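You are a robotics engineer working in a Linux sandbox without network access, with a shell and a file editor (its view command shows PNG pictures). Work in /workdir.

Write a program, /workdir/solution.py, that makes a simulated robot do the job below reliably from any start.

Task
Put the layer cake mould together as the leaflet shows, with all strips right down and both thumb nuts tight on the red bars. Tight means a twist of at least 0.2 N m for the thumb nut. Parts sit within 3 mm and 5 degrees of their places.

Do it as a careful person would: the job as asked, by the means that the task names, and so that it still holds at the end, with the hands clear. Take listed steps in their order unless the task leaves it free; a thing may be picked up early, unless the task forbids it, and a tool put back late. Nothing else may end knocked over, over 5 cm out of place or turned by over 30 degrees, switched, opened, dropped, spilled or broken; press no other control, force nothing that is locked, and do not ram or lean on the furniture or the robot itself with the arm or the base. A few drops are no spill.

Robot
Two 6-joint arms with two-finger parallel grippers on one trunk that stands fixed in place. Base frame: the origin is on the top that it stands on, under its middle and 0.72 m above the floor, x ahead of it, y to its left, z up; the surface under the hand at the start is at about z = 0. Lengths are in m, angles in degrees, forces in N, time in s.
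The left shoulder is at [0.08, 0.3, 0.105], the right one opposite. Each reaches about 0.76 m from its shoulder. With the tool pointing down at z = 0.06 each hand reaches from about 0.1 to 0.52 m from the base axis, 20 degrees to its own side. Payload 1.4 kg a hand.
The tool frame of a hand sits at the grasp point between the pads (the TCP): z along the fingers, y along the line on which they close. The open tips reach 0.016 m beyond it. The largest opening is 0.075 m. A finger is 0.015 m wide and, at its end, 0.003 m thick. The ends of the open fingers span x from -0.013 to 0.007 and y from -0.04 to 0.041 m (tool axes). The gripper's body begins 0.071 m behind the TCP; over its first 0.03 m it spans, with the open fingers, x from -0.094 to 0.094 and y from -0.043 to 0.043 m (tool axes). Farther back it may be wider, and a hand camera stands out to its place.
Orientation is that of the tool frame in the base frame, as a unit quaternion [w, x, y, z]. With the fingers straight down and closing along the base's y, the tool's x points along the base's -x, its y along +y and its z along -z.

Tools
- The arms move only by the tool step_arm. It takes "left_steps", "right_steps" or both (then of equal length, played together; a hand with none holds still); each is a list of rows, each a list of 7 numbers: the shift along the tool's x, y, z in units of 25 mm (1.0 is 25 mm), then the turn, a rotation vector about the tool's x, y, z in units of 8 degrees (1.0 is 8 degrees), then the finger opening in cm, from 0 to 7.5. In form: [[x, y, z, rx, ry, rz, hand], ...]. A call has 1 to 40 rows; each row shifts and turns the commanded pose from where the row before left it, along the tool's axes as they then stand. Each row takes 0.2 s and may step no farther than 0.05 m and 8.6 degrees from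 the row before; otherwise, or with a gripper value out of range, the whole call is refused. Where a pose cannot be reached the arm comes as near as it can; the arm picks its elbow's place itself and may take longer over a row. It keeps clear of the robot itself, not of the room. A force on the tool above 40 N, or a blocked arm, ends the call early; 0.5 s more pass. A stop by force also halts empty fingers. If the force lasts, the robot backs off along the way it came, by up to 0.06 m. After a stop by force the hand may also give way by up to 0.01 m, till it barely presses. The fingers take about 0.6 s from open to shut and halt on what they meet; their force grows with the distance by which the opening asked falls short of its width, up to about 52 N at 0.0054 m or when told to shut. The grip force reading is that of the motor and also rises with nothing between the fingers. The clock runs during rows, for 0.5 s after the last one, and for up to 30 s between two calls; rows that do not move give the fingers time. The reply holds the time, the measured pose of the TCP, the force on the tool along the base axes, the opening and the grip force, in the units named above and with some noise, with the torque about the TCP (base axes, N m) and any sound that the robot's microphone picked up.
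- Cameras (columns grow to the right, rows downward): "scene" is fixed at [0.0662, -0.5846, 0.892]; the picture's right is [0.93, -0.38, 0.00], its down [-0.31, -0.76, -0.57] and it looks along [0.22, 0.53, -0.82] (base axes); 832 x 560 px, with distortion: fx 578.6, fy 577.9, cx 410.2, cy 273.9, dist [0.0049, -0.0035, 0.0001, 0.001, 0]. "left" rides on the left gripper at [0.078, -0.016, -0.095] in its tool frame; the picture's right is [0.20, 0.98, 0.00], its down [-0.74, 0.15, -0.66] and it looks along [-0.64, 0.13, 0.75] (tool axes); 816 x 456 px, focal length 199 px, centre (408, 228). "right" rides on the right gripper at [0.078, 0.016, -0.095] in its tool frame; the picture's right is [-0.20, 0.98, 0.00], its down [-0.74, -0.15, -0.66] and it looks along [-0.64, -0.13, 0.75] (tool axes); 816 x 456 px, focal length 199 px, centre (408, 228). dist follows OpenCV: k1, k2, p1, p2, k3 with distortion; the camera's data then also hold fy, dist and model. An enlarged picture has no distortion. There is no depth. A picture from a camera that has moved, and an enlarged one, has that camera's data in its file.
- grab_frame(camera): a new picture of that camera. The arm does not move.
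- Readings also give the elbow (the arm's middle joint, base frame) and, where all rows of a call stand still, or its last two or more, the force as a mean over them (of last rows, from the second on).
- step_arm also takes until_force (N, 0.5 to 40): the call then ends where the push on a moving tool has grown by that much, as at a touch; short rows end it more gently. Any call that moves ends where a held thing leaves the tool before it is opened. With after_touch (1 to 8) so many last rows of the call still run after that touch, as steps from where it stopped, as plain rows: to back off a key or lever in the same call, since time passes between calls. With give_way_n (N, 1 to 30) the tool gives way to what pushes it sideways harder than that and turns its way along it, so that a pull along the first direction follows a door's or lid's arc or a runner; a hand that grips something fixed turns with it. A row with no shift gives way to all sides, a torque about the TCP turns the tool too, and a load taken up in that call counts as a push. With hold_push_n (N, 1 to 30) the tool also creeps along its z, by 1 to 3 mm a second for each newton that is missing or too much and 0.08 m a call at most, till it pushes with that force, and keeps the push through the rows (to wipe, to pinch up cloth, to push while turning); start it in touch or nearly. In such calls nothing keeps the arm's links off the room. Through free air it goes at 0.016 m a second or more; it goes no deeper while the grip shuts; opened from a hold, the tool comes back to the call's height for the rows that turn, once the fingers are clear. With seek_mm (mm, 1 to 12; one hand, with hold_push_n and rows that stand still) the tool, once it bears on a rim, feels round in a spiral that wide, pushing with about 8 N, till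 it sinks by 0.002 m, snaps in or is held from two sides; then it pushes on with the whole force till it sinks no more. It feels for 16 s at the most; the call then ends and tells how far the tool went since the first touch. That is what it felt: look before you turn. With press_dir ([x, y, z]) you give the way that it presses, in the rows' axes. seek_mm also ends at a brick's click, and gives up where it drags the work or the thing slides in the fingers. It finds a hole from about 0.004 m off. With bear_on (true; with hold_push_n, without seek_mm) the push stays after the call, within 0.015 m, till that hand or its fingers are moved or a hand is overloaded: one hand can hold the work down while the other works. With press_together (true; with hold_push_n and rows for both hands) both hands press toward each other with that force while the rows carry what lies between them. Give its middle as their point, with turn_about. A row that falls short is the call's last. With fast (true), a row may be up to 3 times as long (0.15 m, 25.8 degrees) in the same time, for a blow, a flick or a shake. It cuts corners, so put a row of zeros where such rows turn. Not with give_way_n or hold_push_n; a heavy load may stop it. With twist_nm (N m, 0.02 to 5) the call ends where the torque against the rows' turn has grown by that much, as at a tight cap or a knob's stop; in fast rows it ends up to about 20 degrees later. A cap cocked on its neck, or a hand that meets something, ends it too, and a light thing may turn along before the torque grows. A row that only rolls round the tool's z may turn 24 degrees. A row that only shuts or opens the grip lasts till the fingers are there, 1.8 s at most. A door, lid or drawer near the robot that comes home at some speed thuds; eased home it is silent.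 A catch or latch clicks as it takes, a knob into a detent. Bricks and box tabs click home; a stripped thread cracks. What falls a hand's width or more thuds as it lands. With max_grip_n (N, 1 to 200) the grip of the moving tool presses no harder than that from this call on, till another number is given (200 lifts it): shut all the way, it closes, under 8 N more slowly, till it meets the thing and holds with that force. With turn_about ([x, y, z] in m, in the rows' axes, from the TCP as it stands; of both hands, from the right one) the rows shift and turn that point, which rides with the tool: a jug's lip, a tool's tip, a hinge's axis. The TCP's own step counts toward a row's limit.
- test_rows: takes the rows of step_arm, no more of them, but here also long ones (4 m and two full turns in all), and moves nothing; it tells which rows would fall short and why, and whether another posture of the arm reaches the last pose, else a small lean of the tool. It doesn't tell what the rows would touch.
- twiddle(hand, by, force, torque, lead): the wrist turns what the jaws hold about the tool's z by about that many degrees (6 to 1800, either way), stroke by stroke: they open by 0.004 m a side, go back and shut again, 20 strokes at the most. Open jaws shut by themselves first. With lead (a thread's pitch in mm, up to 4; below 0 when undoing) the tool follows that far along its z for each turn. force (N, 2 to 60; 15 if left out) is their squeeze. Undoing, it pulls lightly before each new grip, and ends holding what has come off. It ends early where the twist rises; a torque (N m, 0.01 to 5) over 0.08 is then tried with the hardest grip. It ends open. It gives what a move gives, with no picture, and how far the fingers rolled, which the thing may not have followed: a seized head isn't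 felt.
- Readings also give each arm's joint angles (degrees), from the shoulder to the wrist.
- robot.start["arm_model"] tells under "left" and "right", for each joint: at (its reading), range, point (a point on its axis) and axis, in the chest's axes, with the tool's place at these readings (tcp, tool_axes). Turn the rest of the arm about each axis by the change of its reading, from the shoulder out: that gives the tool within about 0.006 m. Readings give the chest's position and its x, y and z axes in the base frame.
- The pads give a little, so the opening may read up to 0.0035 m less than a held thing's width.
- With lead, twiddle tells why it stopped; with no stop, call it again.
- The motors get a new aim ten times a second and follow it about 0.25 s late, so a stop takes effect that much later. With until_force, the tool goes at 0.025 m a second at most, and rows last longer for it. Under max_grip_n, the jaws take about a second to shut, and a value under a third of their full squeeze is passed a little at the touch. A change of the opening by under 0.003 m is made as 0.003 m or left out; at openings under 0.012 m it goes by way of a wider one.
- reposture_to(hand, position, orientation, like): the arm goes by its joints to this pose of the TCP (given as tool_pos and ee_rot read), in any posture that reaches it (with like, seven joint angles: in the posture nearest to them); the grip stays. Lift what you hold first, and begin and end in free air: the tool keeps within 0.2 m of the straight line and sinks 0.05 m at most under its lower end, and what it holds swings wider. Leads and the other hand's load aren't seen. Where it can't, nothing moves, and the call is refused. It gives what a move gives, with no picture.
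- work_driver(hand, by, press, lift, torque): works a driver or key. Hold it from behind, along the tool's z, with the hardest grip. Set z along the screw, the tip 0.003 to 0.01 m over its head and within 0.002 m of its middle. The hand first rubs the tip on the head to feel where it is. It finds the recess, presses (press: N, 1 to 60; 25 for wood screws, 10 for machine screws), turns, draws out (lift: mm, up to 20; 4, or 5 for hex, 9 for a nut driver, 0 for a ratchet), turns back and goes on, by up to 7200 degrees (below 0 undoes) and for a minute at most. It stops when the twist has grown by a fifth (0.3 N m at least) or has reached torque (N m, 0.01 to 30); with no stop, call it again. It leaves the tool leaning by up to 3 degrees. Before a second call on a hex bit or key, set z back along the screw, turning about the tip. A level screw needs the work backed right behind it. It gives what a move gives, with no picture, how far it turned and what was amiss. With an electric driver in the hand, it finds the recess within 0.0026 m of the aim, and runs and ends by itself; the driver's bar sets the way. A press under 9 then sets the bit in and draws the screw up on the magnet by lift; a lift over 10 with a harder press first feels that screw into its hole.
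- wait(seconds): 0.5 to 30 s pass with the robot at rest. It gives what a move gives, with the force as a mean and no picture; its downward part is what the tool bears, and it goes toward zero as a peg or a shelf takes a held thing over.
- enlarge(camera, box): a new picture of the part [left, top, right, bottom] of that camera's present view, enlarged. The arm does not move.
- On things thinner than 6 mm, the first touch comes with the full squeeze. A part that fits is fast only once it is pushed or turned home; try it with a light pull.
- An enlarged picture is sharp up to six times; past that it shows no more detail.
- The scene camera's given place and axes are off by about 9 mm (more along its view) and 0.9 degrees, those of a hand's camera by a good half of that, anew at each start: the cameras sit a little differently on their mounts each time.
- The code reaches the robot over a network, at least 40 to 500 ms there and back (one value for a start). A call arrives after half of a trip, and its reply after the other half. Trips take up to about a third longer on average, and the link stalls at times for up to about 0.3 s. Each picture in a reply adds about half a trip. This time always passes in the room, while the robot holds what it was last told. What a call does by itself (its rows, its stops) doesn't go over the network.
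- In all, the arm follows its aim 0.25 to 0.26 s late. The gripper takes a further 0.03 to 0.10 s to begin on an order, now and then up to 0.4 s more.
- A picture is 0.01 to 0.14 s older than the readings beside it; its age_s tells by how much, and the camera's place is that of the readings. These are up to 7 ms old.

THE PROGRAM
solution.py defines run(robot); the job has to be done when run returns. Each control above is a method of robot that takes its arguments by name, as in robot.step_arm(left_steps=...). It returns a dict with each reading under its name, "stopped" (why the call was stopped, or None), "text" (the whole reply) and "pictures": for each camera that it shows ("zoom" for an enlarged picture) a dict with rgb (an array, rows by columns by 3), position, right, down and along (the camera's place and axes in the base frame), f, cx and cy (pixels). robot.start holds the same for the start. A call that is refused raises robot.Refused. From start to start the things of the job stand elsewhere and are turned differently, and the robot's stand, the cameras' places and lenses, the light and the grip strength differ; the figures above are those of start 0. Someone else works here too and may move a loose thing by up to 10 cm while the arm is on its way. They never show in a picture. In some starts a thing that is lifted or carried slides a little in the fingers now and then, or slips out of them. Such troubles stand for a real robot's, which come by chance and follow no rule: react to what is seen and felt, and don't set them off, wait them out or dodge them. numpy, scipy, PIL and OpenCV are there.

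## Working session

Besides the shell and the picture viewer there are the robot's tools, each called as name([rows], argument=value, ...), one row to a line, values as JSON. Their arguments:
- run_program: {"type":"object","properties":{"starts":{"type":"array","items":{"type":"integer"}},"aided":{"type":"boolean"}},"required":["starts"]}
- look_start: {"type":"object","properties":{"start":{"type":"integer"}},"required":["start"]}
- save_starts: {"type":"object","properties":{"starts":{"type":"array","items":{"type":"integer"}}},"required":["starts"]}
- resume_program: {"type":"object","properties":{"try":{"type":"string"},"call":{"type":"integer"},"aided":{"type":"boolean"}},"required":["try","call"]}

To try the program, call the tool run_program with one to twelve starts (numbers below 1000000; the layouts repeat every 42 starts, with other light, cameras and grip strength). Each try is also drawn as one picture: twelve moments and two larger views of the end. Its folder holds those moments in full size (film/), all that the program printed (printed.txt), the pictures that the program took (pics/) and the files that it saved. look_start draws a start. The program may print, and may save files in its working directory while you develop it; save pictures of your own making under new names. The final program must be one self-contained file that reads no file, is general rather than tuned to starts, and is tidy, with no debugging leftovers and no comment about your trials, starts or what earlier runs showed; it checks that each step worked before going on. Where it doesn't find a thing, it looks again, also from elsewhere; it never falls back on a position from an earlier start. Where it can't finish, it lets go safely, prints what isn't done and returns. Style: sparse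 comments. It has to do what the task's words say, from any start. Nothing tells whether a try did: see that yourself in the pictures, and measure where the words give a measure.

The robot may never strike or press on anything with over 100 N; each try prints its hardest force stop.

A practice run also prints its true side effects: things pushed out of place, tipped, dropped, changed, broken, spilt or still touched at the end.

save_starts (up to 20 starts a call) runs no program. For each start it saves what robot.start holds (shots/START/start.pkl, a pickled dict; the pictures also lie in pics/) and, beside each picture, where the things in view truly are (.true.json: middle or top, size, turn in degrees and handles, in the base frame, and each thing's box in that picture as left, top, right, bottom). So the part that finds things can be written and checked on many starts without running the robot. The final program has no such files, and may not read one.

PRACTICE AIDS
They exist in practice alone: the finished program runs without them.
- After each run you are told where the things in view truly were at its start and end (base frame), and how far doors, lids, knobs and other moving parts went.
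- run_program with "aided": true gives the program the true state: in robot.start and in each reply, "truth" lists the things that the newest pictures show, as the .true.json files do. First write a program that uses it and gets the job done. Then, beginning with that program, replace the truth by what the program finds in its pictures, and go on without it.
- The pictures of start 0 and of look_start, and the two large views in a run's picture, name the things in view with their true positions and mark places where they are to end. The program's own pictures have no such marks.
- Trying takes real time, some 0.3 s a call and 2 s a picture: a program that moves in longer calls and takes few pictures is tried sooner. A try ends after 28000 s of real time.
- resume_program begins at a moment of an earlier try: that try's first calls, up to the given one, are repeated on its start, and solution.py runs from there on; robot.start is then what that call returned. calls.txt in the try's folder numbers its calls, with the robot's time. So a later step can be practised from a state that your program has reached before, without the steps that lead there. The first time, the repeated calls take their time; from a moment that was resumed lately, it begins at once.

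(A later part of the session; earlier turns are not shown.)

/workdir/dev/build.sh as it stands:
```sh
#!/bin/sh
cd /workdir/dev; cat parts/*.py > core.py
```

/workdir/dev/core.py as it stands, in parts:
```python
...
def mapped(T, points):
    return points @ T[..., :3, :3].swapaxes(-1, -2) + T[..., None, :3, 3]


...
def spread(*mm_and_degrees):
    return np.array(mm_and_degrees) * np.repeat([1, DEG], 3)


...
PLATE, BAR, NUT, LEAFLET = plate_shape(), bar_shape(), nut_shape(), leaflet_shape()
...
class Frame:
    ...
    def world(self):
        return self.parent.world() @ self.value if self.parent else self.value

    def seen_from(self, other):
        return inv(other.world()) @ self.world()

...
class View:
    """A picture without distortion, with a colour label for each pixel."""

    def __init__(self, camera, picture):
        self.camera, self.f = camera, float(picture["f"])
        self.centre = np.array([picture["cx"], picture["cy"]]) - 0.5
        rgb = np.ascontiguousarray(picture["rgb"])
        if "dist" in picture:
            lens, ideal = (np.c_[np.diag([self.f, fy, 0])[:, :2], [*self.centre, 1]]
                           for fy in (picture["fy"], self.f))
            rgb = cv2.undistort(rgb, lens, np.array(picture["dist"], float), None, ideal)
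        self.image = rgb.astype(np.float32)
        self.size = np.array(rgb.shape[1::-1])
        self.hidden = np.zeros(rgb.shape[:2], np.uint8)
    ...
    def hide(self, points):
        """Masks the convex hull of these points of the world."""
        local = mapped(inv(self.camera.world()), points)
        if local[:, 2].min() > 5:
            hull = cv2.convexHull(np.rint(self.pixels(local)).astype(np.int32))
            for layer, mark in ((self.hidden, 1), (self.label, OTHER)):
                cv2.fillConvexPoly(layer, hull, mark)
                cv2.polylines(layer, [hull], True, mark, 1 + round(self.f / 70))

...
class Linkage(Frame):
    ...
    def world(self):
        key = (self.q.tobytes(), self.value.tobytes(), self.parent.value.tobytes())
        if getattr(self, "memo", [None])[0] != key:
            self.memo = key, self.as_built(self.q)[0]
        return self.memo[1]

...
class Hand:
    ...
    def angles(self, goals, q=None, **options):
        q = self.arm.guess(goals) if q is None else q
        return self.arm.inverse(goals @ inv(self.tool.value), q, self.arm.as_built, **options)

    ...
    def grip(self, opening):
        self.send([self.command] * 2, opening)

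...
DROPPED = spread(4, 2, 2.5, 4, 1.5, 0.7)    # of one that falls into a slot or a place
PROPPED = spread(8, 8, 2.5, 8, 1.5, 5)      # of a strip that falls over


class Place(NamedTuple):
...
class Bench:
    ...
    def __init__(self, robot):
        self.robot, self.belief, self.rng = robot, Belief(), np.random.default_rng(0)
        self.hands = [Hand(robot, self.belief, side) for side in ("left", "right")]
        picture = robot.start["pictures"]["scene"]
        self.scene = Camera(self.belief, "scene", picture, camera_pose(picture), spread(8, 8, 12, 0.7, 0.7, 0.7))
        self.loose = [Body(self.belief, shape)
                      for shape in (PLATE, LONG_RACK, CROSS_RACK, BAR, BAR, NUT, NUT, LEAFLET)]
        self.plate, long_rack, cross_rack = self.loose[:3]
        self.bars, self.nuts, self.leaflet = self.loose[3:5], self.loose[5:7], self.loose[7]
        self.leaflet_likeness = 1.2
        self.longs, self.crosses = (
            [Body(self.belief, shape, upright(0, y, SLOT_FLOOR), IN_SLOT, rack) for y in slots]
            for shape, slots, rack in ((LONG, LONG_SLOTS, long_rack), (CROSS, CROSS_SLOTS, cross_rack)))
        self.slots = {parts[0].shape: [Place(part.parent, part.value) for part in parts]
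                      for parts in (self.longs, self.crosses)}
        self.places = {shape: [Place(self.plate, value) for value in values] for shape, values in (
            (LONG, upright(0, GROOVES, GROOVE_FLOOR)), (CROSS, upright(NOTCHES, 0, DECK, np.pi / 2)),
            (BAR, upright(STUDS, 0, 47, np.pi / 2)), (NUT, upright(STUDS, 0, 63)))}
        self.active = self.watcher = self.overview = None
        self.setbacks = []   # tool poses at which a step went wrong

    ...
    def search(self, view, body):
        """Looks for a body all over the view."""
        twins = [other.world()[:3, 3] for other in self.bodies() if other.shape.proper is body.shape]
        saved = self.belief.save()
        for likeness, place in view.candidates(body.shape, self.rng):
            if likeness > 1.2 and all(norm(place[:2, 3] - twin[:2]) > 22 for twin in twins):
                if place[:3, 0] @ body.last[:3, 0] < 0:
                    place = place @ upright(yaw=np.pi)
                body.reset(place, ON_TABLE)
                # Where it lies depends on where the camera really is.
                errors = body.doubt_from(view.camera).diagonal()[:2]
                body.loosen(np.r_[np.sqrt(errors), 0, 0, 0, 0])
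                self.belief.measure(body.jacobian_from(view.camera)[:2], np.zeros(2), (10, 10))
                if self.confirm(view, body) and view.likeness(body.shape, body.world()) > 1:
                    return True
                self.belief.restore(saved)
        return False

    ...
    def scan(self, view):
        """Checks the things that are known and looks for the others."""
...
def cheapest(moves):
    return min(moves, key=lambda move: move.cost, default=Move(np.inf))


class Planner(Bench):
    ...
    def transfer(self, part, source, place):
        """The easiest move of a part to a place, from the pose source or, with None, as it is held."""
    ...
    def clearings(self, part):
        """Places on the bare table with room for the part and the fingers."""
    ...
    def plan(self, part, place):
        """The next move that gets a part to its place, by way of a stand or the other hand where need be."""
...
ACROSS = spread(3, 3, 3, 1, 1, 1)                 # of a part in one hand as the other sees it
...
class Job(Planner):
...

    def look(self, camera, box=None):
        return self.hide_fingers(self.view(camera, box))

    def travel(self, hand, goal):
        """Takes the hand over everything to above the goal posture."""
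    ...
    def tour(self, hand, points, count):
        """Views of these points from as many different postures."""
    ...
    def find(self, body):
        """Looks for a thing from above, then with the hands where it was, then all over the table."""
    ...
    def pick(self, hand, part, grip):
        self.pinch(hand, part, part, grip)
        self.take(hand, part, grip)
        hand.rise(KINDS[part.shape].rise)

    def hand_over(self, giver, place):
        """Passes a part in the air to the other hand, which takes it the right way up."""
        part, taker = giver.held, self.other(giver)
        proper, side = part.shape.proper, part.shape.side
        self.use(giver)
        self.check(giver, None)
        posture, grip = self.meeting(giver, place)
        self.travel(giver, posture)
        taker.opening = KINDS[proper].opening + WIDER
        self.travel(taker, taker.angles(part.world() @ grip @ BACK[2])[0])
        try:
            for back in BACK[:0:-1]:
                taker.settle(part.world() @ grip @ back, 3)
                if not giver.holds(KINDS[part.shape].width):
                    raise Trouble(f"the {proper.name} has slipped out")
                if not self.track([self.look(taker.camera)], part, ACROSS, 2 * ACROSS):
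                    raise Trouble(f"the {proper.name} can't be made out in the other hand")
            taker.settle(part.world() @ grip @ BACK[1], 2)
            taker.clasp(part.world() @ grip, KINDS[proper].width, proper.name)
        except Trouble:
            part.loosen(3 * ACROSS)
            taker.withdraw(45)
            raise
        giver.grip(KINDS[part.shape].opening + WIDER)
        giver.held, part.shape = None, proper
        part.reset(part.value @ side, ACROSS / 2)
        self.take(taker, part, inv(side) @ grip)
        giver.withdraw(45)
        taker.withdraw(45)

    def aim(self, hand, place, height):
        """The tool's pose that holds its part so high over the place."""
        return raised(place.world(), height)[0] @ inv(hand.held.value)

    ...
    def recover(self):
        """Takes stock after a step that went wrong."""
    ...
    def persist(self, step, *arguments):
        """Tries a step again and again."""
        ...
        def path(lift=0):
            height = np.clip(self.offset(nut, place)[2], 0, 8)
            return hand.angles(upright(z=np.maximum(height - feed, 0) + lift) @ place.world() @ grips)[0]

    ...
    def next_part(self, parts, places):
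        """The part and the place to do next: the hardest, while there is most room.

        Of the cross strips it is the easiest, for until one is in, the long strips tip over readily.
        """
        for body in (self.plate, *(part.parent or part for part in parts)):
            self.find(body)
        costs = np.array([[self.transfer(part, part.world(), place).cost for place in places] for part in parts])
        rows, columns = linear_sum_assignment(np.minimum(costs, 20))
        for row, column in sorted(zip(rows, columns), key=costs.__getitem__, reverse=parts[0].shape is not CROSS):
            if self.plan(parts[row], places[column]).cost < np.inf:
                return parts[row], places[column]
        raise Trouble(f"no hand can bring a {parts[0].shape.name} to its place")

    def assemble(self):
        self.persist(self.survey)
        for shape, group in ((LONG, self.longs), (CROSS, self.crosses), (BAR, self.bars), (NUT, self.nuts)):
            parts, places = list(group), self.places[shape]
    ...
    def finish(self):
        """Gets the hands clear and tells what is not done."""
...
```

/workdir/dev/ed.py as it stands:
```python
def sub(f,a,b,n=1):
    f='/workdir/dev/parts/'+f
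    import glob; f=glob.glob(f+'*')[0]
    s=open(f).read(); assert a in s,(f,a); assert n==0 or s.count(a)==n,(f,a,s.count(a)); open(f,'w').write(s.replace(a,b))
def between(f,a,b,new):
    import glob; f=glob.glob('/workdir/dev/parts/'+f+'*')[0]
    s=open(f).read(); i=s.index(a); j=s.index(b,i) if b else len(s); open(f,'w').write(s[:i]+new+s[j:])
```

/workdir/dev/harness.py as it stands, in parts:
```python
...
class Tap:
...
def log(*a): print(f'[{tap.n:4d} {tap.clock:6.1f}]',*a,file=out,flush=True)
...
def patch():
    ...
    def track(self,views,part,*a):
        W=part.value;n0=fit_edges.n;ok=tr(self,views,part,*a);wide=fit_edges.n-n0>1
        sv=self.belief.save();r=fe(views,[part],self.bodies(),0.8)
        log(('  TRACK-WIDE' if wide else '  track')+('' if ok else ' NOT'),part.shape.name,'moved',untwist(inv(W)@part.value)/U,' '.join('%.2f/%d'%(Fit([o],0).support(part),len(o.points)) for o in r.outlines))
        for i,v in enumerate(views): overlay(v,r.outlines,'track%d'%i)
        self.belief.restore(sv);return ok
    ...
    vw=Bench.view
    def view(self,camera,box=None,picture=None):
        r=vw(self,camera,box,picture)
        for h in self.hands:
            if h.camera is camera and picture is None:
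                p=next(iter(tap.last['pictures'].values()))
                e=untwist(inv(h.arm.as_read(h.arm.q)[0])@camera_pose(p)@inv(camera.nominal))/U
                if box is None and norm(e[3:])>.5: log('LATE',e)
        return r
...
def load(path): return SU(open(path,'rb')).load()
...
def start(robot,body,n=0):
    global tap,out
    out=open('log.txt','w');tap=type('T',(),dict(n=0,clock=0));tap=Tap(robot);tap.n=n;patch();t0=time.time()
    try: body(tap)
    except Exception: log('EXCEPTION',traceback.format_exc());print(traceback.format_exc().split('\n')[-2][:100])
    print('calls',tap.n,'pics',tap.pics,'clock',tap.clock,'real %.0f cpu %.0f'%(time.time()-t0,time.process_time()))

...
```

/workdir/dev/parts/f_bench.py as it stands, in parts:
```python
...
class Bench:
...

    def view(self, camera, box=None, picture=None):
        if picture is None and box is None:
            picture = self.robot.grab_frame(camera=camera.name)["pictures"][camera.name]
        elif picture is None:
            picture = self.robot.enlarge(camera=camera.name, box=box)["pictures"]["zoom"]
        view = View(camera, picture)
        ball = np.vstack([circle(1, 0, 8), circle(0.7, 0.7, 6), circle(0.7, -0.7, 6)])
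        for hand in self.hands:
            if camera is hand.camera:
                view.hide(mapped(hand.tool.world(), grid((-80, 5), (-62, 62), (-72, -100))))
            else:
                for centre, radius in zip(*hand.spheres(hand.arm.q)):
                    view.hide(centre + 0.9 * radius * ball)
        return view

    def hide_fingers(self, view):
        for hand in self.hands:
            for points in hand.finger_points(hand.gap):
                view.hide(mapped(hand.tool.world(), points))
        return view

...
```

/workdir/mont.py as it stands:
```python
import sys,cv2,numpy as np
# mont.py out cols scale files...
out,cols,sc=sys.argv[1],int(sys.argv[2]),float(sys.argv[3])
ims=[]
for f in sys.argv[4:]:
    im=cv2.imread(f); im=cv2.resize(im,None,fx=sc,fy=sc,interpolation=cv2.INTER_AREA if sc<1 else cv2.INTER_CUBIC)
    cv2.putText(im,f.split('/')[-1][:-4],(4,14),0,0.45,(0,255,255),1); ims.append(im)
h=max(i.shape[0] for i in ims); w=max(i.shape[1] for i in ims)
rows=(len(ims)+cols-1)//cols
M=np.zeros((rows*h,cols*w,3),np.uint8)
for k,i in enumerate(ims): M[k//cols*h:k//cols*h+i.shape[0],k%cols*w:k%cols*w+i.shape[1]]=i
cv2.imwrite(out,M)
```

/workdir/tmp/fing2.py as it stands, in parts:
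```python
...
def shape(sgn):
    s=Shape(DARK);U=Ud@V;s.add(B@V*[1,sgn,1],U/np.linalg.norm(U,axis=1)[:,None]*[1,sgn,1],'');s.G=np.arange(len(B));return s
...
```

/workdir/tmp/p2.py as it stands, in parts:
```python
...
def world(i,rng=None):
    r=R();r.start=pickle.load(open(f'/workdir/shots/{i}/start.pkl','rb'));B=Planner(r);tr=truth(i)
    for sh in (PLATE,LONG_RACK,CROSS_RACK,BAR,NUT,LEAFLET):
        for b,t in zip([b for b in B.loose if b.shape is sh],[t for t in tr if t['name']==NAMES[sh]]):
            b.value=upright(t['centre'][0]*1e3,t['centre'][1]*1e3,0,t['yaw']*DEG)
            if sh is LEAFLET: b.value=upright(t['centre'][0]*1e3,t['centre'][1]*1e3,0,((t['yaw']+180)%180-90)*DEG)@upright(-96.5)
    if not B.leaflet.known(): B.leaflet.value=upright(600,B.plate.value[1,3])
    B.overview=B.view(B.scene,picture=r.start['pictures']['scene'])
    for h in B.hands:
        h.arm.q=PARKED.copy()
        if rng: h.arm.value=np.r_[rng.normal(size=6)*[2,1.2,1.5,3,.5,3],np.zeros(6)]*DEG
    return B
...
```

```bash
cd /workdir; cat tmp/a.txt tmp/b.txt | grep -E "^(17|18|19|20|37|38|39|40|41) "; d=$(ls -d runs/05*_start67 | tail -1); grep -vE "confirm |follow|swing" $d/log.txt | tail -n +12 | cut -c1-240 | tail -60
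```

```text
17 || 0.6l5 0.5l0 0.5l0 0.5l0|| 0.7r10 1.4r15[6.9] 2.0r10|| 2.4r20 0.7r0|| 1.8l15(r 24 0) 0.6l0(l 24 0) 36
18 || 1.6r15 0.7l5 0.6l0 0.5l0|| 0.6r5[6.8] 0.6r5 0.6r5[6.8]|| 0.8r0 0.6r0|| 1.9r15(r 27 5) 1.0l10(r 24 0) 54
19 || 2.6l15[5.5] 2.5r20 1.4l10 0.9l5|| 0.6r5 0.6r5[6.8] 0.8r10[6.4]|| 1.3r10 0.6r0|| 4.2l30(r 24 0) 1.8l15(r 16 15) 35
20 || 1.5l15 0.9l5 0.6l5 0.5l0|| 0.6r5[6.8] 0.7r10 3.3l20|| 2.7r25 0.6r0|| 3.1l25(l 15 30) 0.9l0(l 24 0) 45
37 || 0.6l0 0.5l0 0.5l0 0.5l0|| 0.6r5 0.7r5[6.8] 0.7r10[6.4]|| 1.2r10 0.9r0|| 1.2l0(l 24 0) 0.8l0(r 17 5) 48
38 || 1.9l20 0.5l0 0.5l0 0.5l0|| 0.8r10[6.4] 1.8r20 2.5l25[7.5]|| 3.9l30 0.7r5|| 1.1l10(l 23 5) 0.7l0(l 24 0) 41
39 || 0.8l5 0.5l0 0.5l0 0.5l0|| 0.8r10[6.4] 1.5r15 2.8l25[7.5]|| 3.5r25 0.7r5|| 1.5l10(l 18 10) 0.7l0(l 24 0) 51
40 || 1.3r10 1.2l10 1.0r10 0.9r5|| 0.6r5[6.8] 0.6r5 0.6r5[6.8]|| 0.7r0 0.6r0|| 1.4r10(r 24 0) 0.9r5(r 25 0) 37
41 || 0.5l0 0.5l0 0.5l0 0.5l0|| 0.6r5[6.8] 0.7r10 0.8r10[6.4]|| 2.3r20 0.8r5|| 1.3l5(l 24 0) 0.8l0(l 25 0) 43
[ 192  294.5] at thumb nut [355.57 231.5   -0.18] yaw -52.0 truth ([0.366, 0.228, 0.008], -122.0)
[ 192  294.5] at thumb nut [473.12 285.44  -0.07] yaw -7.9 truth ([0.485, 0.279, 0.008], 172.0)
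[ 192  294.5] at leaflet [583.57  94.19   0.68] yaw -0.0 truth ([0.68, 0.074, 0.133], -90.0)
[ 192  294.5] left offsets [-1.51 -0.58  1.51  2.5  -0.62  0.23  0.    0.4  -0.3   1.01 -0.    0.  ] base [ 1.95 -1.14 -2.66  0.24 -0.75  0.  ] mount [-1.35  3.06 -2.17  0.03 -0.59 -0.16]
[ 192  294.5] right offsets [ 1.54 -1.42  0.97 -4.31  0.53 -1.16  0.    0.51 -0.07  0.72  0.    0.  ] base [-12.42   2.87   0.27  -0.4   -0.4   -0.01] mount [-4.16 -3.71  6.57  0.2   0.28  0.07]
[ 195  297.9] [{'name': 'long mould strip', 'centre': [0.423, -0.026, 0.031], 'size': [0.204, 0.005, 0.044], 'yaw': 16.0, 'tilt': 0, 'foot_top_z': [0.009, 0.053]}, {'name': 'long mould strip', 'centre': [0.201, 0.358, 0.031], 'size': [0.204
[ 200  304.3]   settle left [ 0.39 -0.19  1.79 -0.69  0.2  -0.18]
[ 202  307.6]   grip left 0 gap 4.2 53.9
[ 203  308.8]   grip left 20 gap 20.2 0.1
[ 206  313.8] SNAPSHOT install
[ 213  321.9]   guesses 0.81 FLAT_LONG 0.81/282+0.86/300 chi0 [386.  84.  16.] t91 | 0.39 FLAT_LONG 0.35/310+0.48/327 chi1 [386.  84.  16.] t89
[ 213  321.9] located FLAT_LONG None [386.19  83.94  15.61] tilt 91 truth ([0.393, 0.079, 0.016], 90)
[ 214  321.9]   guesses 0.79 FLAT_LONG 0.76/262+0.87/311 chi2 [386.  84.  16.] t90 | 0.33 FLAT_LONG 0.25/257+0.45/304 chi1 [386.  85.  15.] t84
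[ 214  321.9] located FLAT_LONG None [386.4   83.93  15.8 ] tilt 90 truth ([0.393, 0.079, 0.016], 90)
[ 217  335.1] plan FLAT_LONG 1.05 left lean 10 [26.23  0.   20.89] to
[ 222  342.3]   settle left [-2.36  0.87 -1.46 -0.18 -0.08  0.03]
[ 224  345.7]   grip left 0 gap 42.8 53.6
[ 225  347.7] SNAPSHOT hand_over
[ 226  347.7]   track long strip moved [ 1.59  0.   -0.01  0.36 -0.45 -0.01] 0.65/227
[ 226  347.7] plan meeting [ 57.29   3.79 107.34  21.5  122.08 -95.51] [-34.93 -20.01   2.5 ]
[ 232  363.2]   settle right [-0.2   0.69  0.68  0.11  0.07 -0.15]
[ 233  363.2]   TRACK-WIDE long strip moved [ 1.02  2.12  0.25  0.16  0.58 -1.11] 0.55/246
[ 234  369.4]   settle right [ 0.12 -2.53  0.41  0.1   0.08  0.39]
[ 235  369.4]   TRACK-WIDE long strip moved [ 2.14  2.29 -0.45 -0.05 -0.11  0.17] 0.56/253
[ 236  375.2]   settle right [ 1.06 -0.91 -0.35  0.06  0.07  0.35]
[ 238  378.6]   grip right 0 gap 4.2 53.9
[ 239  379.8]   grip left 70 gap 70.0 0.0
[ 241  384.1] plan LONG 0.21 right lean 30 [-36.84   0.1   37.39] to base plate [ 0.  22.5  9. ]
[ 251  394.0]   TRACK-WIDE long strip moved [-4.43 -0.31 -1.08  0.12  0.52 -0.04] 0.42/112 0.62/304
[ 254  406.4]   settle right [-0.49 -0.5  -1.54 -0.21  0.14  0.06]
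[ 256  406.4]   TRACK-WIDE long strip moved [ 0.14  0.09 -0.69  0.06  0.07  0.11] 0.47/114 0.56/300
[ 257  413.6] lowered long strip off [-0.13 -1.24 -0.9   0.12  0.04 -0.14] F [-0.3  0.2  3.1] gap 4.2
[ 258  415.0] lowered long strip off [-0.84  0.25 -1.15  0.13  0.03  0.04] F [0.7 0.1 5.2] gap 4.2
[ 260  415.0]   TRACK-WIDE long strip moved [ 0.06 -0.11 -0.45  0.06  0.16 -0.07] 0.42/73 0.56/229
[ 260  415.0] seen long strip off [-0.57 -0.32 -0.77  0.11  0.07  0.03] F [0.7 0.1 5.2] gap 4.2 truth [0.397, 0.061, 0.031] 16.0 0 [0.009, 0.053]
[ 262  422.5]   grip right 20 gap 20.2 0.0
[ 265  424.3]   CONFIRM-NOT left base plate blur 1.2 sup 0.38 chi 7 moved [-0.  0.  0. -0. -0.  0.] b0.25/513 l0.58/170 l0.37/238 l0.57/115
[ 265  424.3]   track long strip moved [-0.09  0.06 -0.01  0.07  0.04  0.02] 0.47/237
[ 265  424.3] released long strip off [-0.4  -0.01 -0.03 -0.05  0.05  0.17] F [ 0.2 -0.4 -2.1] gap 20.2 truth [0.397, 0.061, 0.031] 16.0 0 [0.009, 0.053]
[ 265  424.3] result True
[ 270  431.9] PRINT Not done: 4 of the 4 long strips.
[ 270  431.9] PRINT Not done: 3 of the 3 cross strips.
[ 270  431.9] PRINT Not done: 2 of the 2 clamp bars.
[ 270  431.9] PRINT Not done: 2 of the 2 thumb nuts.
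```

```bash
cd /workdir; paste <(grep -E "grab_frame|enlarge" runs/046_start83/calls.txt) <(ls runs/046_start83/pics/*.png | sed 's/.*\///' | tail -n +4) | tail -75 | awk '{printf "%s:%s ",$1,$5}'
```

```text
348:395_zoom.png 352:399_right.png 353:400_zoom.png 357:405_right.png 358:406_zoom.png 364:412_left.png 366:414_left.png 376:425_right.png 377:426_left.png 378:427_zoom.png 382:431_left.png 383:432_zoom.png 386:435_left.png 387:436_zoom.png 390:439_left.png 391:440_zoom.png 395:445_left.png 396:446_zoom.png 402:452_left.png 405:455_left.png 411:462_left.png 416:467_left.png 421:472_left.png 426:478_left.png 431:483_left.png 436:488_left.png 441:494_left.png 446:499_left.png 451:505_left.png 457:511_left.png 467:521_left.png 469:523_left.png 479:534_scene.png 482:537_left.png 483:538_zoom.png 486:541_left.png 489:544_left.png 491:546_left.png 495:550_left.png 502:557_right.png 508:564_left.png 513:569_right.png 519:575_left.png 524:580_right.png 530:587_left.png 535:592_right.png 537:594_right.png 543:600_left.png 549:606_right.png 551:608_right.png 565:623_left.png 566:624_right.png 567:625_zoom.png 571:629_right.png 572:630_zoom.png 575:633_right.png 576:634_zoom.png 580:638_right.png 581:639_zoom.png 587:645_right.png 590:649_right.png 596:655_right.png 601:660_right.png 606:665_right.png 611:671_right.png 616:676_right.png 621:681_right.png 626:686_right.png 631:692_right.png 636:697_right.png 642:703_right.png 654:715_left.png 657:718_left.png 662:724_right.png 665:727_right.png 
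```

View /workdir/runs/046_start83/film.png

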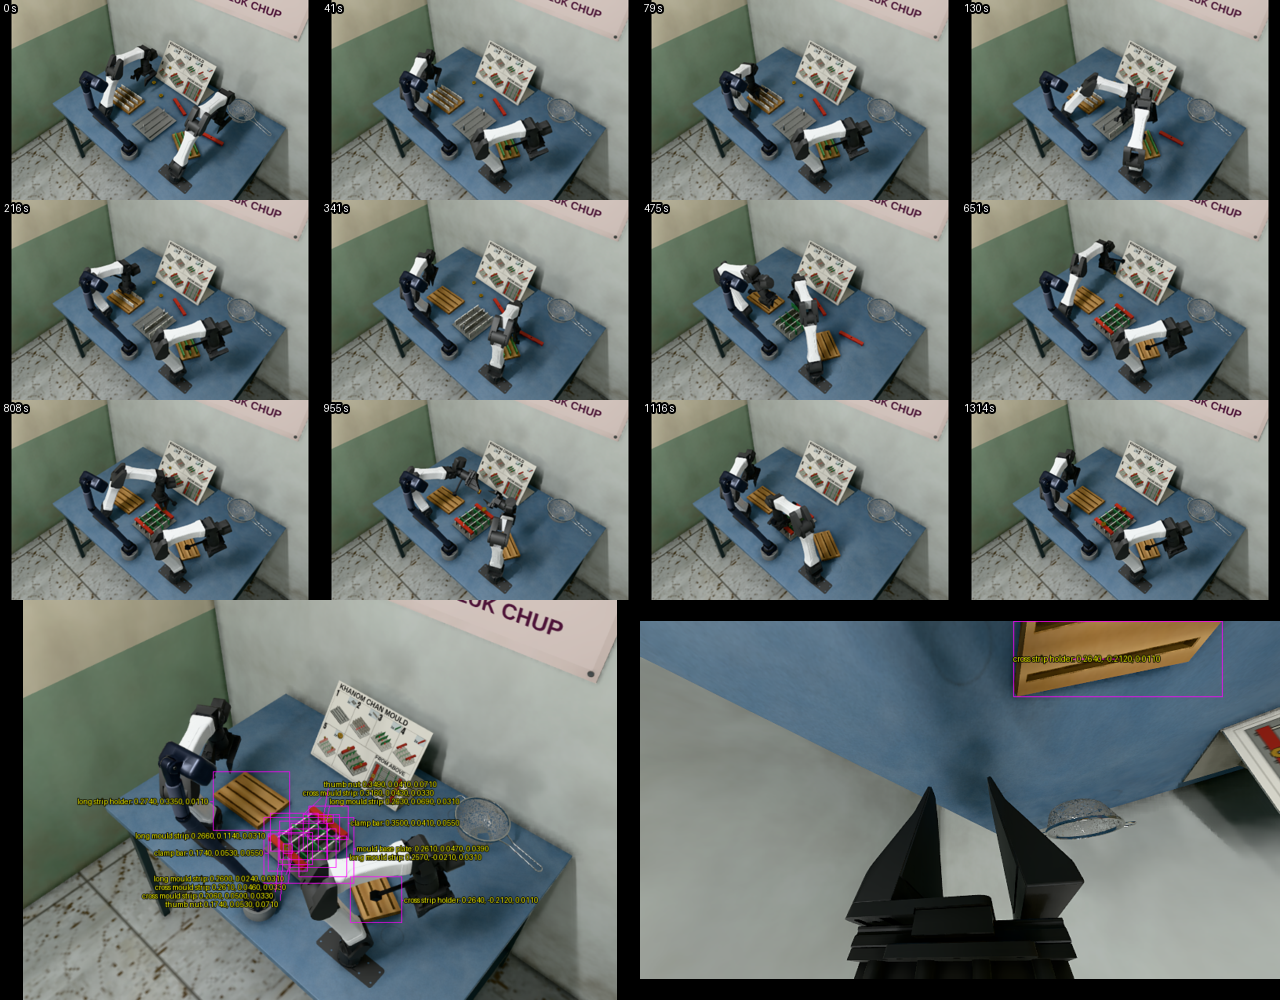

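```bash
cd /workdir/runs/046_start83/pics; python /workdir/mont.py /workdir/tmp/m.jpg 4 0.58 538_zoom.png 546_left.png 550_left.png 557_right.png 564_left.png 569_right.png 575_left.png 580_right.png 592_right.png 594_right.png 606_right.png 608_right.png; sed -n 492,552p ../calls.txt | awk '{printf "%s:%s:%s ",$1,$2,$4}'
```

```text
492:930.3:step_arm 493:931.9:step_arm 494:934.0:step_arm 495:934.3:grab_frame 496:945.9:step_arm 497:947.8:reposture_to 498:949.0:step_arm 499:950.9:reposture_to 500:952.1:step_arm 501:954.7:step_arm 502:955.1:grab_frame 503:959.0:step_arm 504:960.3:step_arm 505:961.5:step_arm 506:963.6:reposture_to 507:964.9:step_arm 508:965.2:grab_frame 509:971.3:reposture_to 510:972.6:step_arm 511:974.4:reposture_to 512:975.6:step_arm 513:976.0:grab_frame 514:980.0:step_arm 515:981.2:step_arm 516:982.5:step_arm 517:984.4:reposture_to 518:985.6:step_arm 519:986.0:grab_frame 520:993.5:reposture_to 521:994.9:step_arm 522:996.4:reposture_to 523:997.7:step_arm 524:998.0:grab_frame 525:1001.8:step_arm 526:1003.1:step_arm 527:1004.3:step_arm 528:1005.9:reposture_to 529:1007.1:step_arm 530:1007.5:grab_frame 531:1014.1:reposture_to 532:1015.3:step_arm 533:1017.2:reposture_to 534:1018.5:step_arm 535:1018.8:grab_frame 536:1023.5:step_arm 537:1023.8:grab_frame 538:1028.7:step_arm 539:1030.0:step_arm 540:1031.2:step_arm 541:1033.2:reposture_to 542:1034.5:step_arm 543:1034.9:grab_frame 544:1044.0:reposture_to 545:1045.2:step_arm 546:1046.9:reposture_to 547:1048.2:step_arm 548:1050.8:step_arm 549:1051.1:grab_frame 550:1054.4:step_arm 551:1054.8:grab_frame 552:1057.2:step_arm 
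```

View /workdir/tmp/m.jpg

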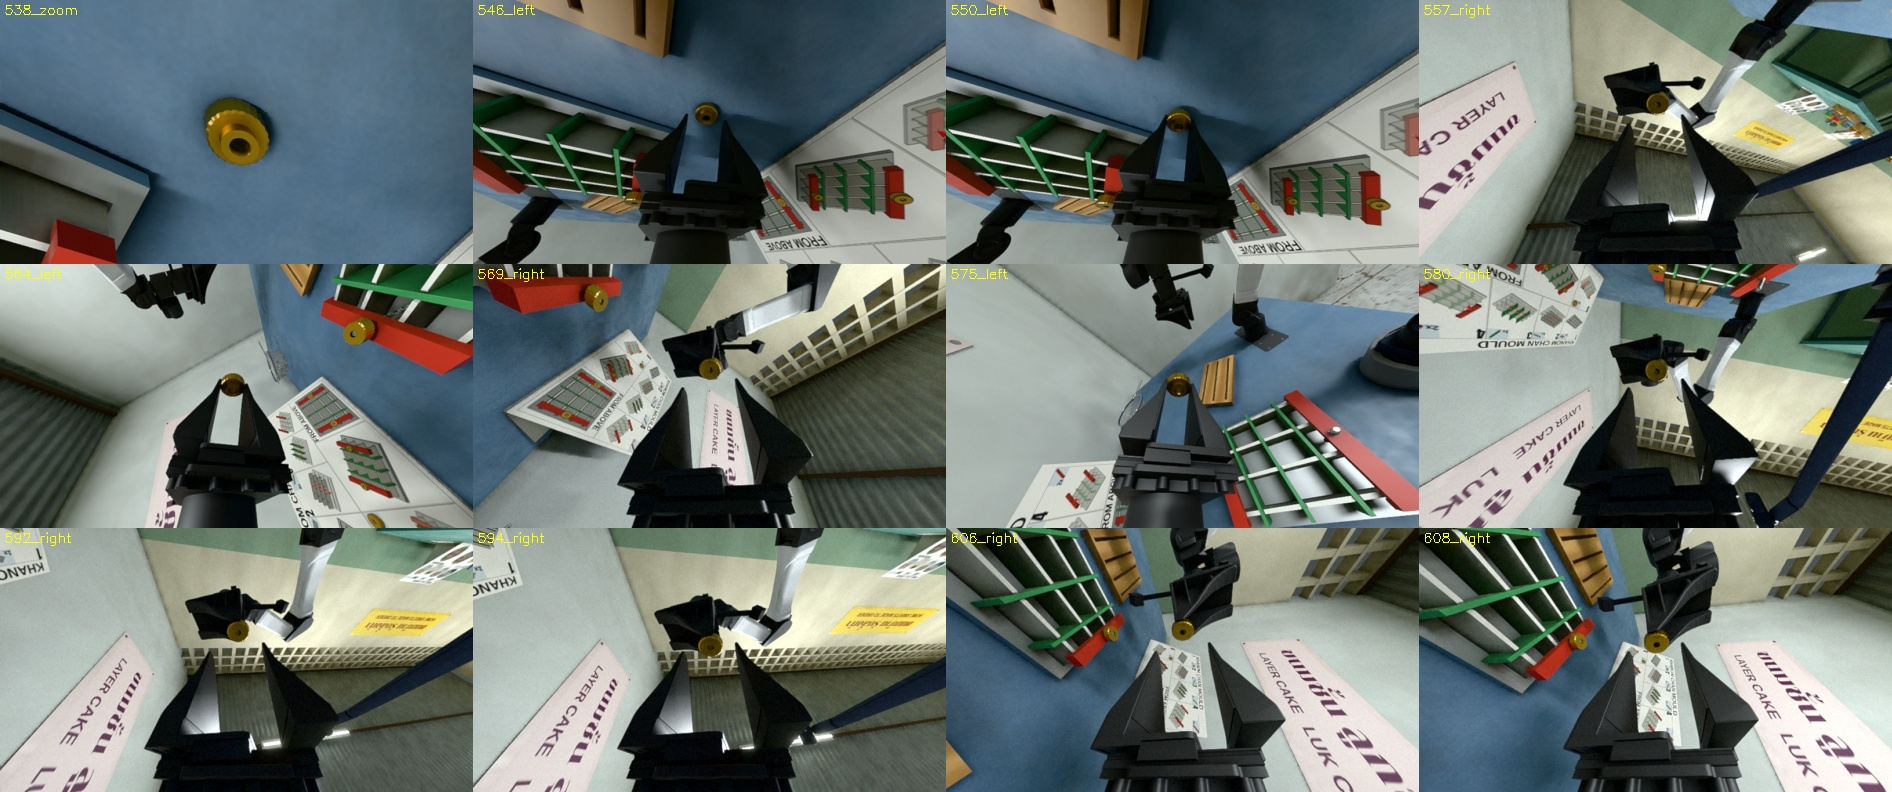

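```bash
cd /workdir; grep -H "TRUTH moved" runs/0[34]*/log.txt | grep -v "^runs/04[0-5]" | cut -c6-190 | awk '!s[$1 $6 $7]++' | head -50
```

```text
032_start6/log.txt:[ 216  312.9] TRUTH moved clamp bar [ 512. -441.    8.] -101.0 0 was [array([ 404., -370.,    8.]), array([ 471., -365.,    8.])]
035_start14/log.txt:[ 350  550.6] TRUTH moved clamp bar [ 187. -139.    8.] -44.0 1 was [array([ 380., -319.,    8.]), array([ 475., -285.,    8.])]
035_start18/log.txt:[ 457  797.0] TRUTH moved thumb nut [488.  99.   8.] -69.0 0 was [array([474.,   0.,   8.]), array([515., 299.,   8.])]
035_start24/log.txt:[ 464  734.4] TRUTH moved thumb nut [ 441. -156.    8.] -136.0 0 was [array([478., -64.,   8.]), array([499., 100.,   8.])]
036_start14/log.txt:[ 279  447.6] TRUTH moved clamp bar [ 355. -411.    8.] -103.0 0 was [array([ 380., -319.,    8.]), array([ 475., -285.,    8.])]
037_start0/log.txt:[  97  150.3] TRUTH moved clamp bar [ 546. -296.    8.] 39.0 180 was [array([ 429., -336.,    8.]), array([ 512., -274.,    8.])]
037_start0/log.txt:[ 119  184.6] TRUTH moved thumb nut [452. 194.  14.] -73.0 90 was [array([438.,  34.,   8.]), array([424., 208.,   8.])]
037_start1/log.txt:[  86  114.2] TRUTH moved clamp bar [ 378. -429.    8.] -103.0 0 was [array([ 398., -345.,    8.]), array([ 492., -415.,    8.])]
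037_start10/log.txt:[  99  129.9] TRUTH moved clamp bar [ 431. -120.    8.] -96.0 180 was [array([376., -81.,   8.]), array([ 475., -125.,    8.])]
037_start10/log.txt:[ 121  163.1] TRUTH moved thumb nut [583. 328.   8.] -69.0 0 was [array([493., 242.,   8.]), array([525., 326.,   8.])]
037_start11/log.txt:[  97  131.6] TRUTH moved clamp bar [373. -69.  11.] -84.0 90 was [array([378., -78.,   8.]), array([491., -14.,   8.])]
037_start11/log.txt:[ 119  164.4] TRUTH moved thumb nut [532. 281.   8.] 119.0 0 was [array([478., 297.,   8.]), array([447., 401.,   8.])]
037_start2/log.txt:[  97  143.9] TRUTH moved clamp bar [ 362. -145.    8.] -83.0 0 was [array([ 380., -144.,    8.]), array([514., -65.,   8.])]
037_start2/log.txt:[ 110  166.8] TRUTH moved thumb nut [465. 153.   8.] -9.0 0 was [array([502., 103.,   8.]), array([403., 393.,   8.])]
037_start3/log.txt:[  97  133.5] TRUTH moved clamp bar [ 477. -248.    8.] -78.0 0 was [array([ 378., -166.,    8.]), array([ 474., -251.,    8.])]
037_start3/log.txt:[ 119  165.4] TRUTH moved thumb nut [511.  96.   8.] -160.0 0 was [array([461., 266.,   8.]), array([443., 210.,   8.])]
037_start4/log.txt:[ 120  158.8] TRUTH moved thumb nut [557.  24.   8.] -34.0 0 was [array([500.,  38.,   8.]), array([434., 266.,   8.])]
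037_start5/log.txt:[  88  147.9] TRUTH moved clamp bar [ 351. -252.    8.] 75.0 0 was [array([ 402., -262.,    8.]), array([ 447., -102.,    8.])]
037_start6/log.txt:[ 104  136.9] TRUTH moved clamp bar [ 406. -367.    8.] -100.0 0 was [array([ 404., -370.,    8.]), array([ 471., -365.,    8.])]
037_start6/log.txt:[ 124  165.1] TRUTH moved thumb nut [550.   7.   8.] -110.0 180 was [array([487., -88.,   8.]), array([522.,  64.,   8.])]
037_start7/log.txt:[  97  156.9] TRUTH moved clamp bar [ 377. -442.    8.] -95.0 0 was [array([ 397., -441.,    8.]), array([ 460., -430.,    8.])]
037_start7/log.txt:[ 119  191.9] TRUTH moved thumb nut [505.  37.   8.] -134.0 0 was [array([476., -50.,   8.]), array([450.,  59.,   8.])]
037_start7/log.txt:[ 122  197.3] TRUTH moved leaflet [ 639. -139.  133.] -86.0 0 was [ 635. -138.  133.]
037_start8/log.txt:[  95  169.7] TRUTH moved clamp bar [ 415. -328.    8.] 103.0 0 was [array([ 407., -329.,    8.]), array([ 497., -202.,    8.])]
037_start8/log.txt:[ 118  214.6] TRUTH moved thumb nut [555.  14.   8.] -135.0 180 was [array([471., -54.,   8.]), array([523.,  85.,   8.])]
037_start8/log.txt:[ 121  221.1] TRUTH moved leaflet [685. -12. 133.] -88.0 0 was [682. -11. 133.]
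037_start9/log.txt:[  97  165.3] TRUTH moved clamp bar [ 368. -383.    8.] -110.0 0 was [array([ 362., -379.,    8.]), array([ 453., -300.,    8.])]
037_start9/log.txt:[ 110  189.9] TRUTH moved thumb nut [471. 108.   8.] -46.0 0 was [array([505., 165.,   8.]), array([586., 219.,   8.])]
038_start38/log.txt:[ 307  543.5] TRUTH moved cross strip holder [ 206. -210.   11.] -83.0 0 was [ 209. -209.   11.]
038_start39/log.txt:[  94  129.6] TRUTH moved long strip holder [262. 345.  11.] -89.0 0 was [257. 345.  11.]
```

```bash
cd /workdir; cat > /tmp/e.py <<'E'
from ed import *
sub('d','''    """A picture without distortion, with a colour label for each pixel."""

    def __init__(self, camera, picture):
        self.camera, self.f = camera, float(picture["f"])
''','''    """A picture without distortion, with a colour label for each pixel. Nothing beyond depth is masked."""

    def __init__(self, camera, picture, depth):
        self.camera, self.f, self.depth = camera, float(picture["f"]), depth
''')
sub('d','''        if local[:, 2].min() > 5:
''','''        local = local[norm(local, axis=1) < self.depth]
        if len(local) and local[:, 2].min() > 5:
''')
sub('f','''    def view(self, camera, box=None, picture=None):
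        if picture is None and box is None:
            picture = self.robot.grab_frame(camera=camera.name)["pictures"][camera.name]
        elif picture is None:
            picture = self.robot.enlarge(camera=camera.name, box=box)["pictures"]["zoom"]
        view = View(camera, picture)
''','''    def view(self, camera, box=None, depth=np.inf):
        if box is None:
            picture = self.robot.grab_frame(camera=camera.name)["pictures"][camera.name]
        else:
            picture = self.robot.enlarge(camera=camera.name, box=box)["pictures"]["zoom"]
        view = View(camera, picture, depth)
''')
sub('h','''    def look(self, camera, box=None):
        return self.hide_fingers(self.view(camera, box))
''','''    def look(self, camera, box=None, depth=np.inf):
        return self.hide_fingers(self.view(camera, box, depth))
''')
sub('h','''                if not self.track([self.look(taker.camera)], part, ACROSS, 2 * ACROSS):
''','''                depth = norm(mapped(part.seen_from(taker.camera), part.shape.points), axis=1).max()
                if not self.track([self.look(taker.camera, depth=depth)], part, ACROSS, 2 * ACROSS):
''')
E
PYTHONPATH=/workdir/dev python /tmp/e.py; dev/build.sh
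sed -i 's/def view(self,camera,box=None,picture=None):/def view(self,camera,box=None,depth=np.inf):/; s/r=vw(self,camera,box,picture)/r=vw(self,camera,box,depth)/; s/if h.camera is camera and picture is None:/if h.camera is camera:/' dev/harness.py
sed -i "s/B.overview=B.view(B.scene,picture=r.start\['pictures'\]\['scene'\])/B.overview=View(B.scene,r.start['pictures']['scene'],np.inf)/" tmp/p2.py; grep -n "picture=" dev/parts/* tmp/p2.py
```

```text
(no output)
```

```bash
cd /workdir; cat > /tmp/e.py <<'E'
from ed import *
sub('h','''                return parts[row], places[column]
''','''                return parts[row], places[column]
        self.leaflet_likeness = LIKELY
        for hand in self.hands:
            for view in self.tour(hand, mapped(parts[0].world(), parts[0].shape.points), 1):
                self.scan(view)
''')
sub('f','self.leaflet_likeness = 1.2','self.leaflet_likeness = LIKELY')
sub('f','if likeness > 1.2 and','if likeness > LIKELY and')
sub('f','''PROPPED = spread(8, 8, 2.5, 8, 1.5, 5)      # of a strip that falls over
''','''PROPPED = spread(8, 8, 2.5, 8, 1.5, 5)      # of a strip that falls over
LIKELY = 1.2                                # the least likeness at which a thing counts as seen
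''')
E
PYTHONPATH=/workdir/dev python /tmp/e.py; dev/build.sh; cat > solution.py <<'E'
import sys,pickle; sys.path.insert(0,'/workdir/dev')
import harness as H, core
from core import *
def body(tap):
    job=H.load('/workdir/runs/047_start71/state0587.pkl');job.overview.depth=np.inf
    parts,places=list(job.nuts),job.places[NUT]
    for k in range(2):
        part,place=job.persist(job.next_part,parts,places)
        if k==1:
            m=job.plan(part,place);job.pick(m.hand,part,m.grip);h=m.hand
            for n in range(3):
                spot=cheapest(job.transfer(part,None,p) for p in job.clearings(part)).place
                job.travel(h,h.angles(job.aim(h,spot,100))[0])
                h.grip(h.gap+9);h.grip(0);job.recover();job.find(part)
                if part.shape is not NUT: break
                m=job.plan(part,place);job.pick(m.hand,part,m.grip);h=m.hand
        H.log('result',job.persist(job.install,part,place))
        job.persist(job.screw,part,place)
        parts.remove(part);places=[o for o in places if o is not place]
    job.finish()
def run(robot): H.start(robot,body,587)
E
```

```text
(no output)
```

resume_program(try="047_start71", call=587, aided=true)

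```text
start 71: the program ran to its end; ended at 1188 s after 197 calls; force stops 0; side effects: chan nut is still touched; picture: runs/051_start71/film.png
truly, at the start (base frame, m): mould base plate middle [0.358, -0.092, 0.039], turned 75.0 degrees; long mould strip middle [0.236, 0.226, 0.031], turned -89.0 degrees; long mould strip middle [0.276, 0.227, 0.031], turned -89.0 degrees; long mould strip middle [0.316, 0.227, 0.031], turned -89.0 degrees; long mould strip middle [0.356, 0.228, 0.031], turned -89.0 degrees; cross mould strip middle [0.215, -0.374, 0.029], turned -96.0 degrees; cross mould strip middle [0.255, -0.378, 0.029], turned -96.0 degrees; cross mould strip middle [0.295, -0.382, 0.029], turned -96.0 degrees; clamp bar middle [0.394, -0.379, 0.008], turned -94.0 degrees; clamp bar middle [0.453, -0.4, 0.008], turned -89.0 degrees; thumb nut middle [0.535, -0.106, 0.008], turned -121.0 degrees; thumb nut middle [0.536, -0.031, 0.008], turned -98.0 degrees; long strip holder middle [0.296, 0.227, 0.011], turned -89.0 degrees; cross strip holder middle [0.255, -0.378, 0.011], turned -96.0 degrees; leaflet middle [0.682, -0.093, 0.133], turned -87.0 degrees; sieve middle [0.67, -0.54, 0.046], turned -100.0 degrees
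truly, at the end (base frame, m): mould base plate middle [0.358, -0.092, 0.039], turned 75.0 degrees; long mould strip middle [0.292, -0.073, 0.031], turned -105.0 degrees; long mould strip middle [0.422, -0.109, 0.031], turned 75.0 degrees; long mould strip middle [0.336, -0.085, 0.031], turned -105.0 degrees; long mould strip middle [0.379, -0.097, 0.031], turned 75.0 degrees; cross mould strip middle [0.372, -0.038, 0.033], turned -15.0 degrees; cross mould strip middle [0.343, -0.144, 0.033], turned -15.0 degrees; cross mould strip middle [0.357, -0.091, 0.033], turned -15.0 degrees; clamp bar middle [0.38, -0.007, 0.055], turned -16.0 degrees; clamp bar middle [0.334, -0.176, 0.055], turned -15.0 degrees; thumb nut middle [0.269, -0.02, 0.246], turned -48.0 degrees; thumb nut middle [0.381, -0.007, 0.071], turned 173.0 degrees; long strip holder middle [0.295, 0.227, 0.011], turned -89.0 degrees; cross strip holder middle [0.255, -0.378, 0.011], turned -96.0 degrees; leaflet middle [0.682, -0.093, 0.133], turned -87.0 degrees
core.Trouble: the thumb nut can't be set down as it is held
calls 784 pics 43 clock 1188.2 real 501 cpu 61
```

```bash
cd /workdir; d=$(ls -d runs/05*_start71 | tail -1); grep -vE "confirm |follow|swing|  grip|stroke thumb|bar clamp" $d/log.txt | cut -c1-200 | tail -70
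```

```text
[ 702 1065.0]   settle right [-1.56  0.59 -2.67 -0.45 -0.01  0.09]
[ 709 1076.0] TEXT step_arm None ['heard: thud']
[ 710 1077.2] SNAPSHOT recover
[ 716 1083.4] TRUTH moved thumb nut [195. -86.   8.] 54.0 0 was [array([ 535., -106.,    8.]), array([536., -31.,   8.])]
[ 716 1083.4]   CONFIRM-NOT scene base plate blur 0.7 sup 0.33 chi 24 moved [ 0. -0. -0. -0.  0. -0.] b0.40/183 c0.01/205 c0.81/230 t0.03/110 l0.30/141 l0.19/157 l0.06/142 l0.12/143 c0.24/192 c0.63/19
[ 719 1087.8]   guesses 0.67 NUT 0.63/112+0.82/115 chi1 [193. -88.   8.] t0 | 0.40 UPTURNED_NUT 0.25/122+0.68/122 chi6 [198. -93.   8.] t180
[ 719 1087.8] located NUT None [193.26 -88.03   8.17] tilt 0 truth ([0.195, -0.086, 0.008], 0)
[ 720 1087.8]   guesses 0.72 NUT 0.71/112+0.83/115 chi1 [193. -88.   9.] t2 | 0.20 UPTURNED_NUT 0.18/122+0.34/122 chi5 [201. -90.   8.] t180
[ 720 1087.8] located NUT None [193.37 -88.01   8.92] tilt 2 truth ([0.195, -0.086, 0.008], 0)
[ 723 1095.7] plan NUT 0.68 right lean 0 [-0.25  0.43 20.  ] to base plate [-88.   0.  63.]
[ 728 1104.6]   settle right [ 0.45 -0.23 -0.83  0.16 -0.3  -0.15]
[ 735 1115.1] TEXT step_arm None ['heard: thud']
[ 736 1116.3] SNAPSHOT recover
[ 742 1121.9] TRUTH moved thumb nut [ 390. -309.   14.] 100.0 90 was [array([ 535., -106.,    8.]), array([536., -31.,   8.]), array([195., -86.,   8.])]
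[ 742 1121.9]   CONFIRM-NOT scene base plate blur 0.3 sup 0.33 chi 11 moved [-0.  0.  0. -0. -0. -0.] b0.42/177 c0.01/207 c0.82/229 t0.03/110 l0.30/143 l0.20/157 l0.06/141 l0.10/143 c0.25/192 c0.64/19
[ 745 1126.2]   guesses 0.63 TIPPED_NUT 0.68/100+0.71/113 chi2 [ 382. -315.   15.] t90 | 0.44 TIPPED_NUT 0.44/124+0.54/114 chi1 [ 378. -316.   15.] t90
[ 745 1126.2] located TIPPED_NUT None [ 382.45 -315.01   14.89] tilt 90 truth ([0.39, -0.309, 0.014], 90)
[ 746 1126.2]   guesses 0.53 TIPPED_NUT 0.49/103+0.70/114 chi4 [ 383. -315.   14.] t94 | 0.24 NUT 0.23/116+0.35/119 chi0 [ 385. -313.    8.] t0
[ 746 1126.2] located TIPPED_NUT None [ 382.52 -314.92   14.43] tilt 94 truth ([0.39, -0.309, 0.014], 90)
[ 749 1133.7] SNAPSHOT install
[ 749 1133.7] plan TIPPED_NUT 0.23 right lean 0 [-0.5  0.  35. ] to
[ 754 1139.8]   settle right [ 0.16 -1.25  0.79 -0.28 -0.17 -0.17]
[ 757 1144.7] SNAPSHOT hand_over
[ 758 1144.7]   TRACK-WIDE thumb nut moved [-0.2  -0.61  0.27 -0.67 -0.03 -0.12] 0.62/51
[ 758 1144.7] plan meeting [ 64.33 -38.54 125.51  37.51  97.38 -97.71] [ -0.   -10.01   8.07]
[ 763 1161.2]   settle left [ 1.6  -0.03  0.77  0.04  0.03 -0.4 ]
[ 764 1161.2]   track thumb nut moved [ 2.11 -0.43  1.26 -1.12  0.09 -1.25] 0.68/86
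[ 765 1164.3]   settle left [ 0.31  0.36 -0.07 -0.02  0.01 -0.31]
[ 766 1164.3]   track thumb nut moved [ 0.16 -0.3  -0.63 -1.66  0.02 -0.86] 0.71/86
[ 766 1164.3]   settle left [ 0.66  0.11  0.05 -0.6  -1.26  0.01]
[ 772 1174.5] plan NUT inf left lean 31 [ 0.04 -9.23 12.36] to base plate [-88.   0.  63.]
[ 772 1174.5] PRINT Once more: the thumb nut can't be set down as it is held
[ 772 1174.5] SNAPSHOT recover
[ 774 1176.8] SNAPSHOT install
[ 774 1176.8] plan NUT inf left lean 31 [ 0.04 -9.23 12.36] to base plate [-88.   0.  63.]
[ 774 1176.8] PRINT Once more: the thumb nut can't be set down as it is held
[ 774 1176.8] SNAPSHOT recover
[ 776 1179.0] SNAPSHOT install
[ 776 1179.0] plan NUT inf left lean 31 [ 0.04 -9.23 12.36] to base plate [-88.   0.  63.]
[ 776 1179.0] PRINT Once more: the thumb nut can't be set down as it is held
[ 776 1179.0] SNAPSHOT recover
[ 778 1181.2] SNAPSHOT install
[ 778 1181.2] plan NUT inf left lean 31 [ 0.04 -9.23 12.36] to base plate [-88.   0.  63.]
[ 778 1181.2] PRINT Once more: the thumb nut can't be set down as it is held
[ 778 1181.2] SNAPSHOT recover
[ 780 1183.5] SNAPSHOT install
[ 780 1183.5] plan NUT inf left lean 31 [ 0.04 -9.23 12.36] to base plate [-88.   0.  63.]
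[ 780 1183.5] PRINT Once more: the thumb nut can't be set down as it is held
[ 780 1183.5] SNAPSHOT recover
[ 782 1185.8] SNAPSHOT install
[ 782 1185.8] plan NUT inf left lean 31 [ 0.04 -9.23 12.36] to base plate [-88.   0.  63.]
[ 782 1185.8] PRINT Once more: the thumb nut can't be set down as it is held
[ 782 1185.8] SNAPSHOT recover
[ 784 1188.2] SNAPSHOT install
[ 784 1188.2] plan NUT inf left lean 31 [ 0.04 -9.23 12.36] to base plate [-88.   0.  63.]
[ 784 1188.2] EXCEPTION Traceback (most recent call last):
  File "/workdir/dev/harness.py", line 139, in start
    try: body(tap)
         ~~~~^^^^^
  File "solution.py", line 17, in body
    H.log('result',job.persist(job.install,part,place))
                   ~~~~~~~~~~~^^^^^^^^^^^^^^^^^^^^^^^^
  File "/workdir/dev/core.py", line 1734, in persist
    return step(*arguments)
  File "/workdir/dev/harness.py", line 65, in g
    r=f(self,*a,**k)
  File "/workdir/dev/core.py", line 1704, in install
    raise Trouble(f"the {part.shape.name} can't be set down as it is held")
core.Trouble: the thumb nut can't be set down as it is held
```

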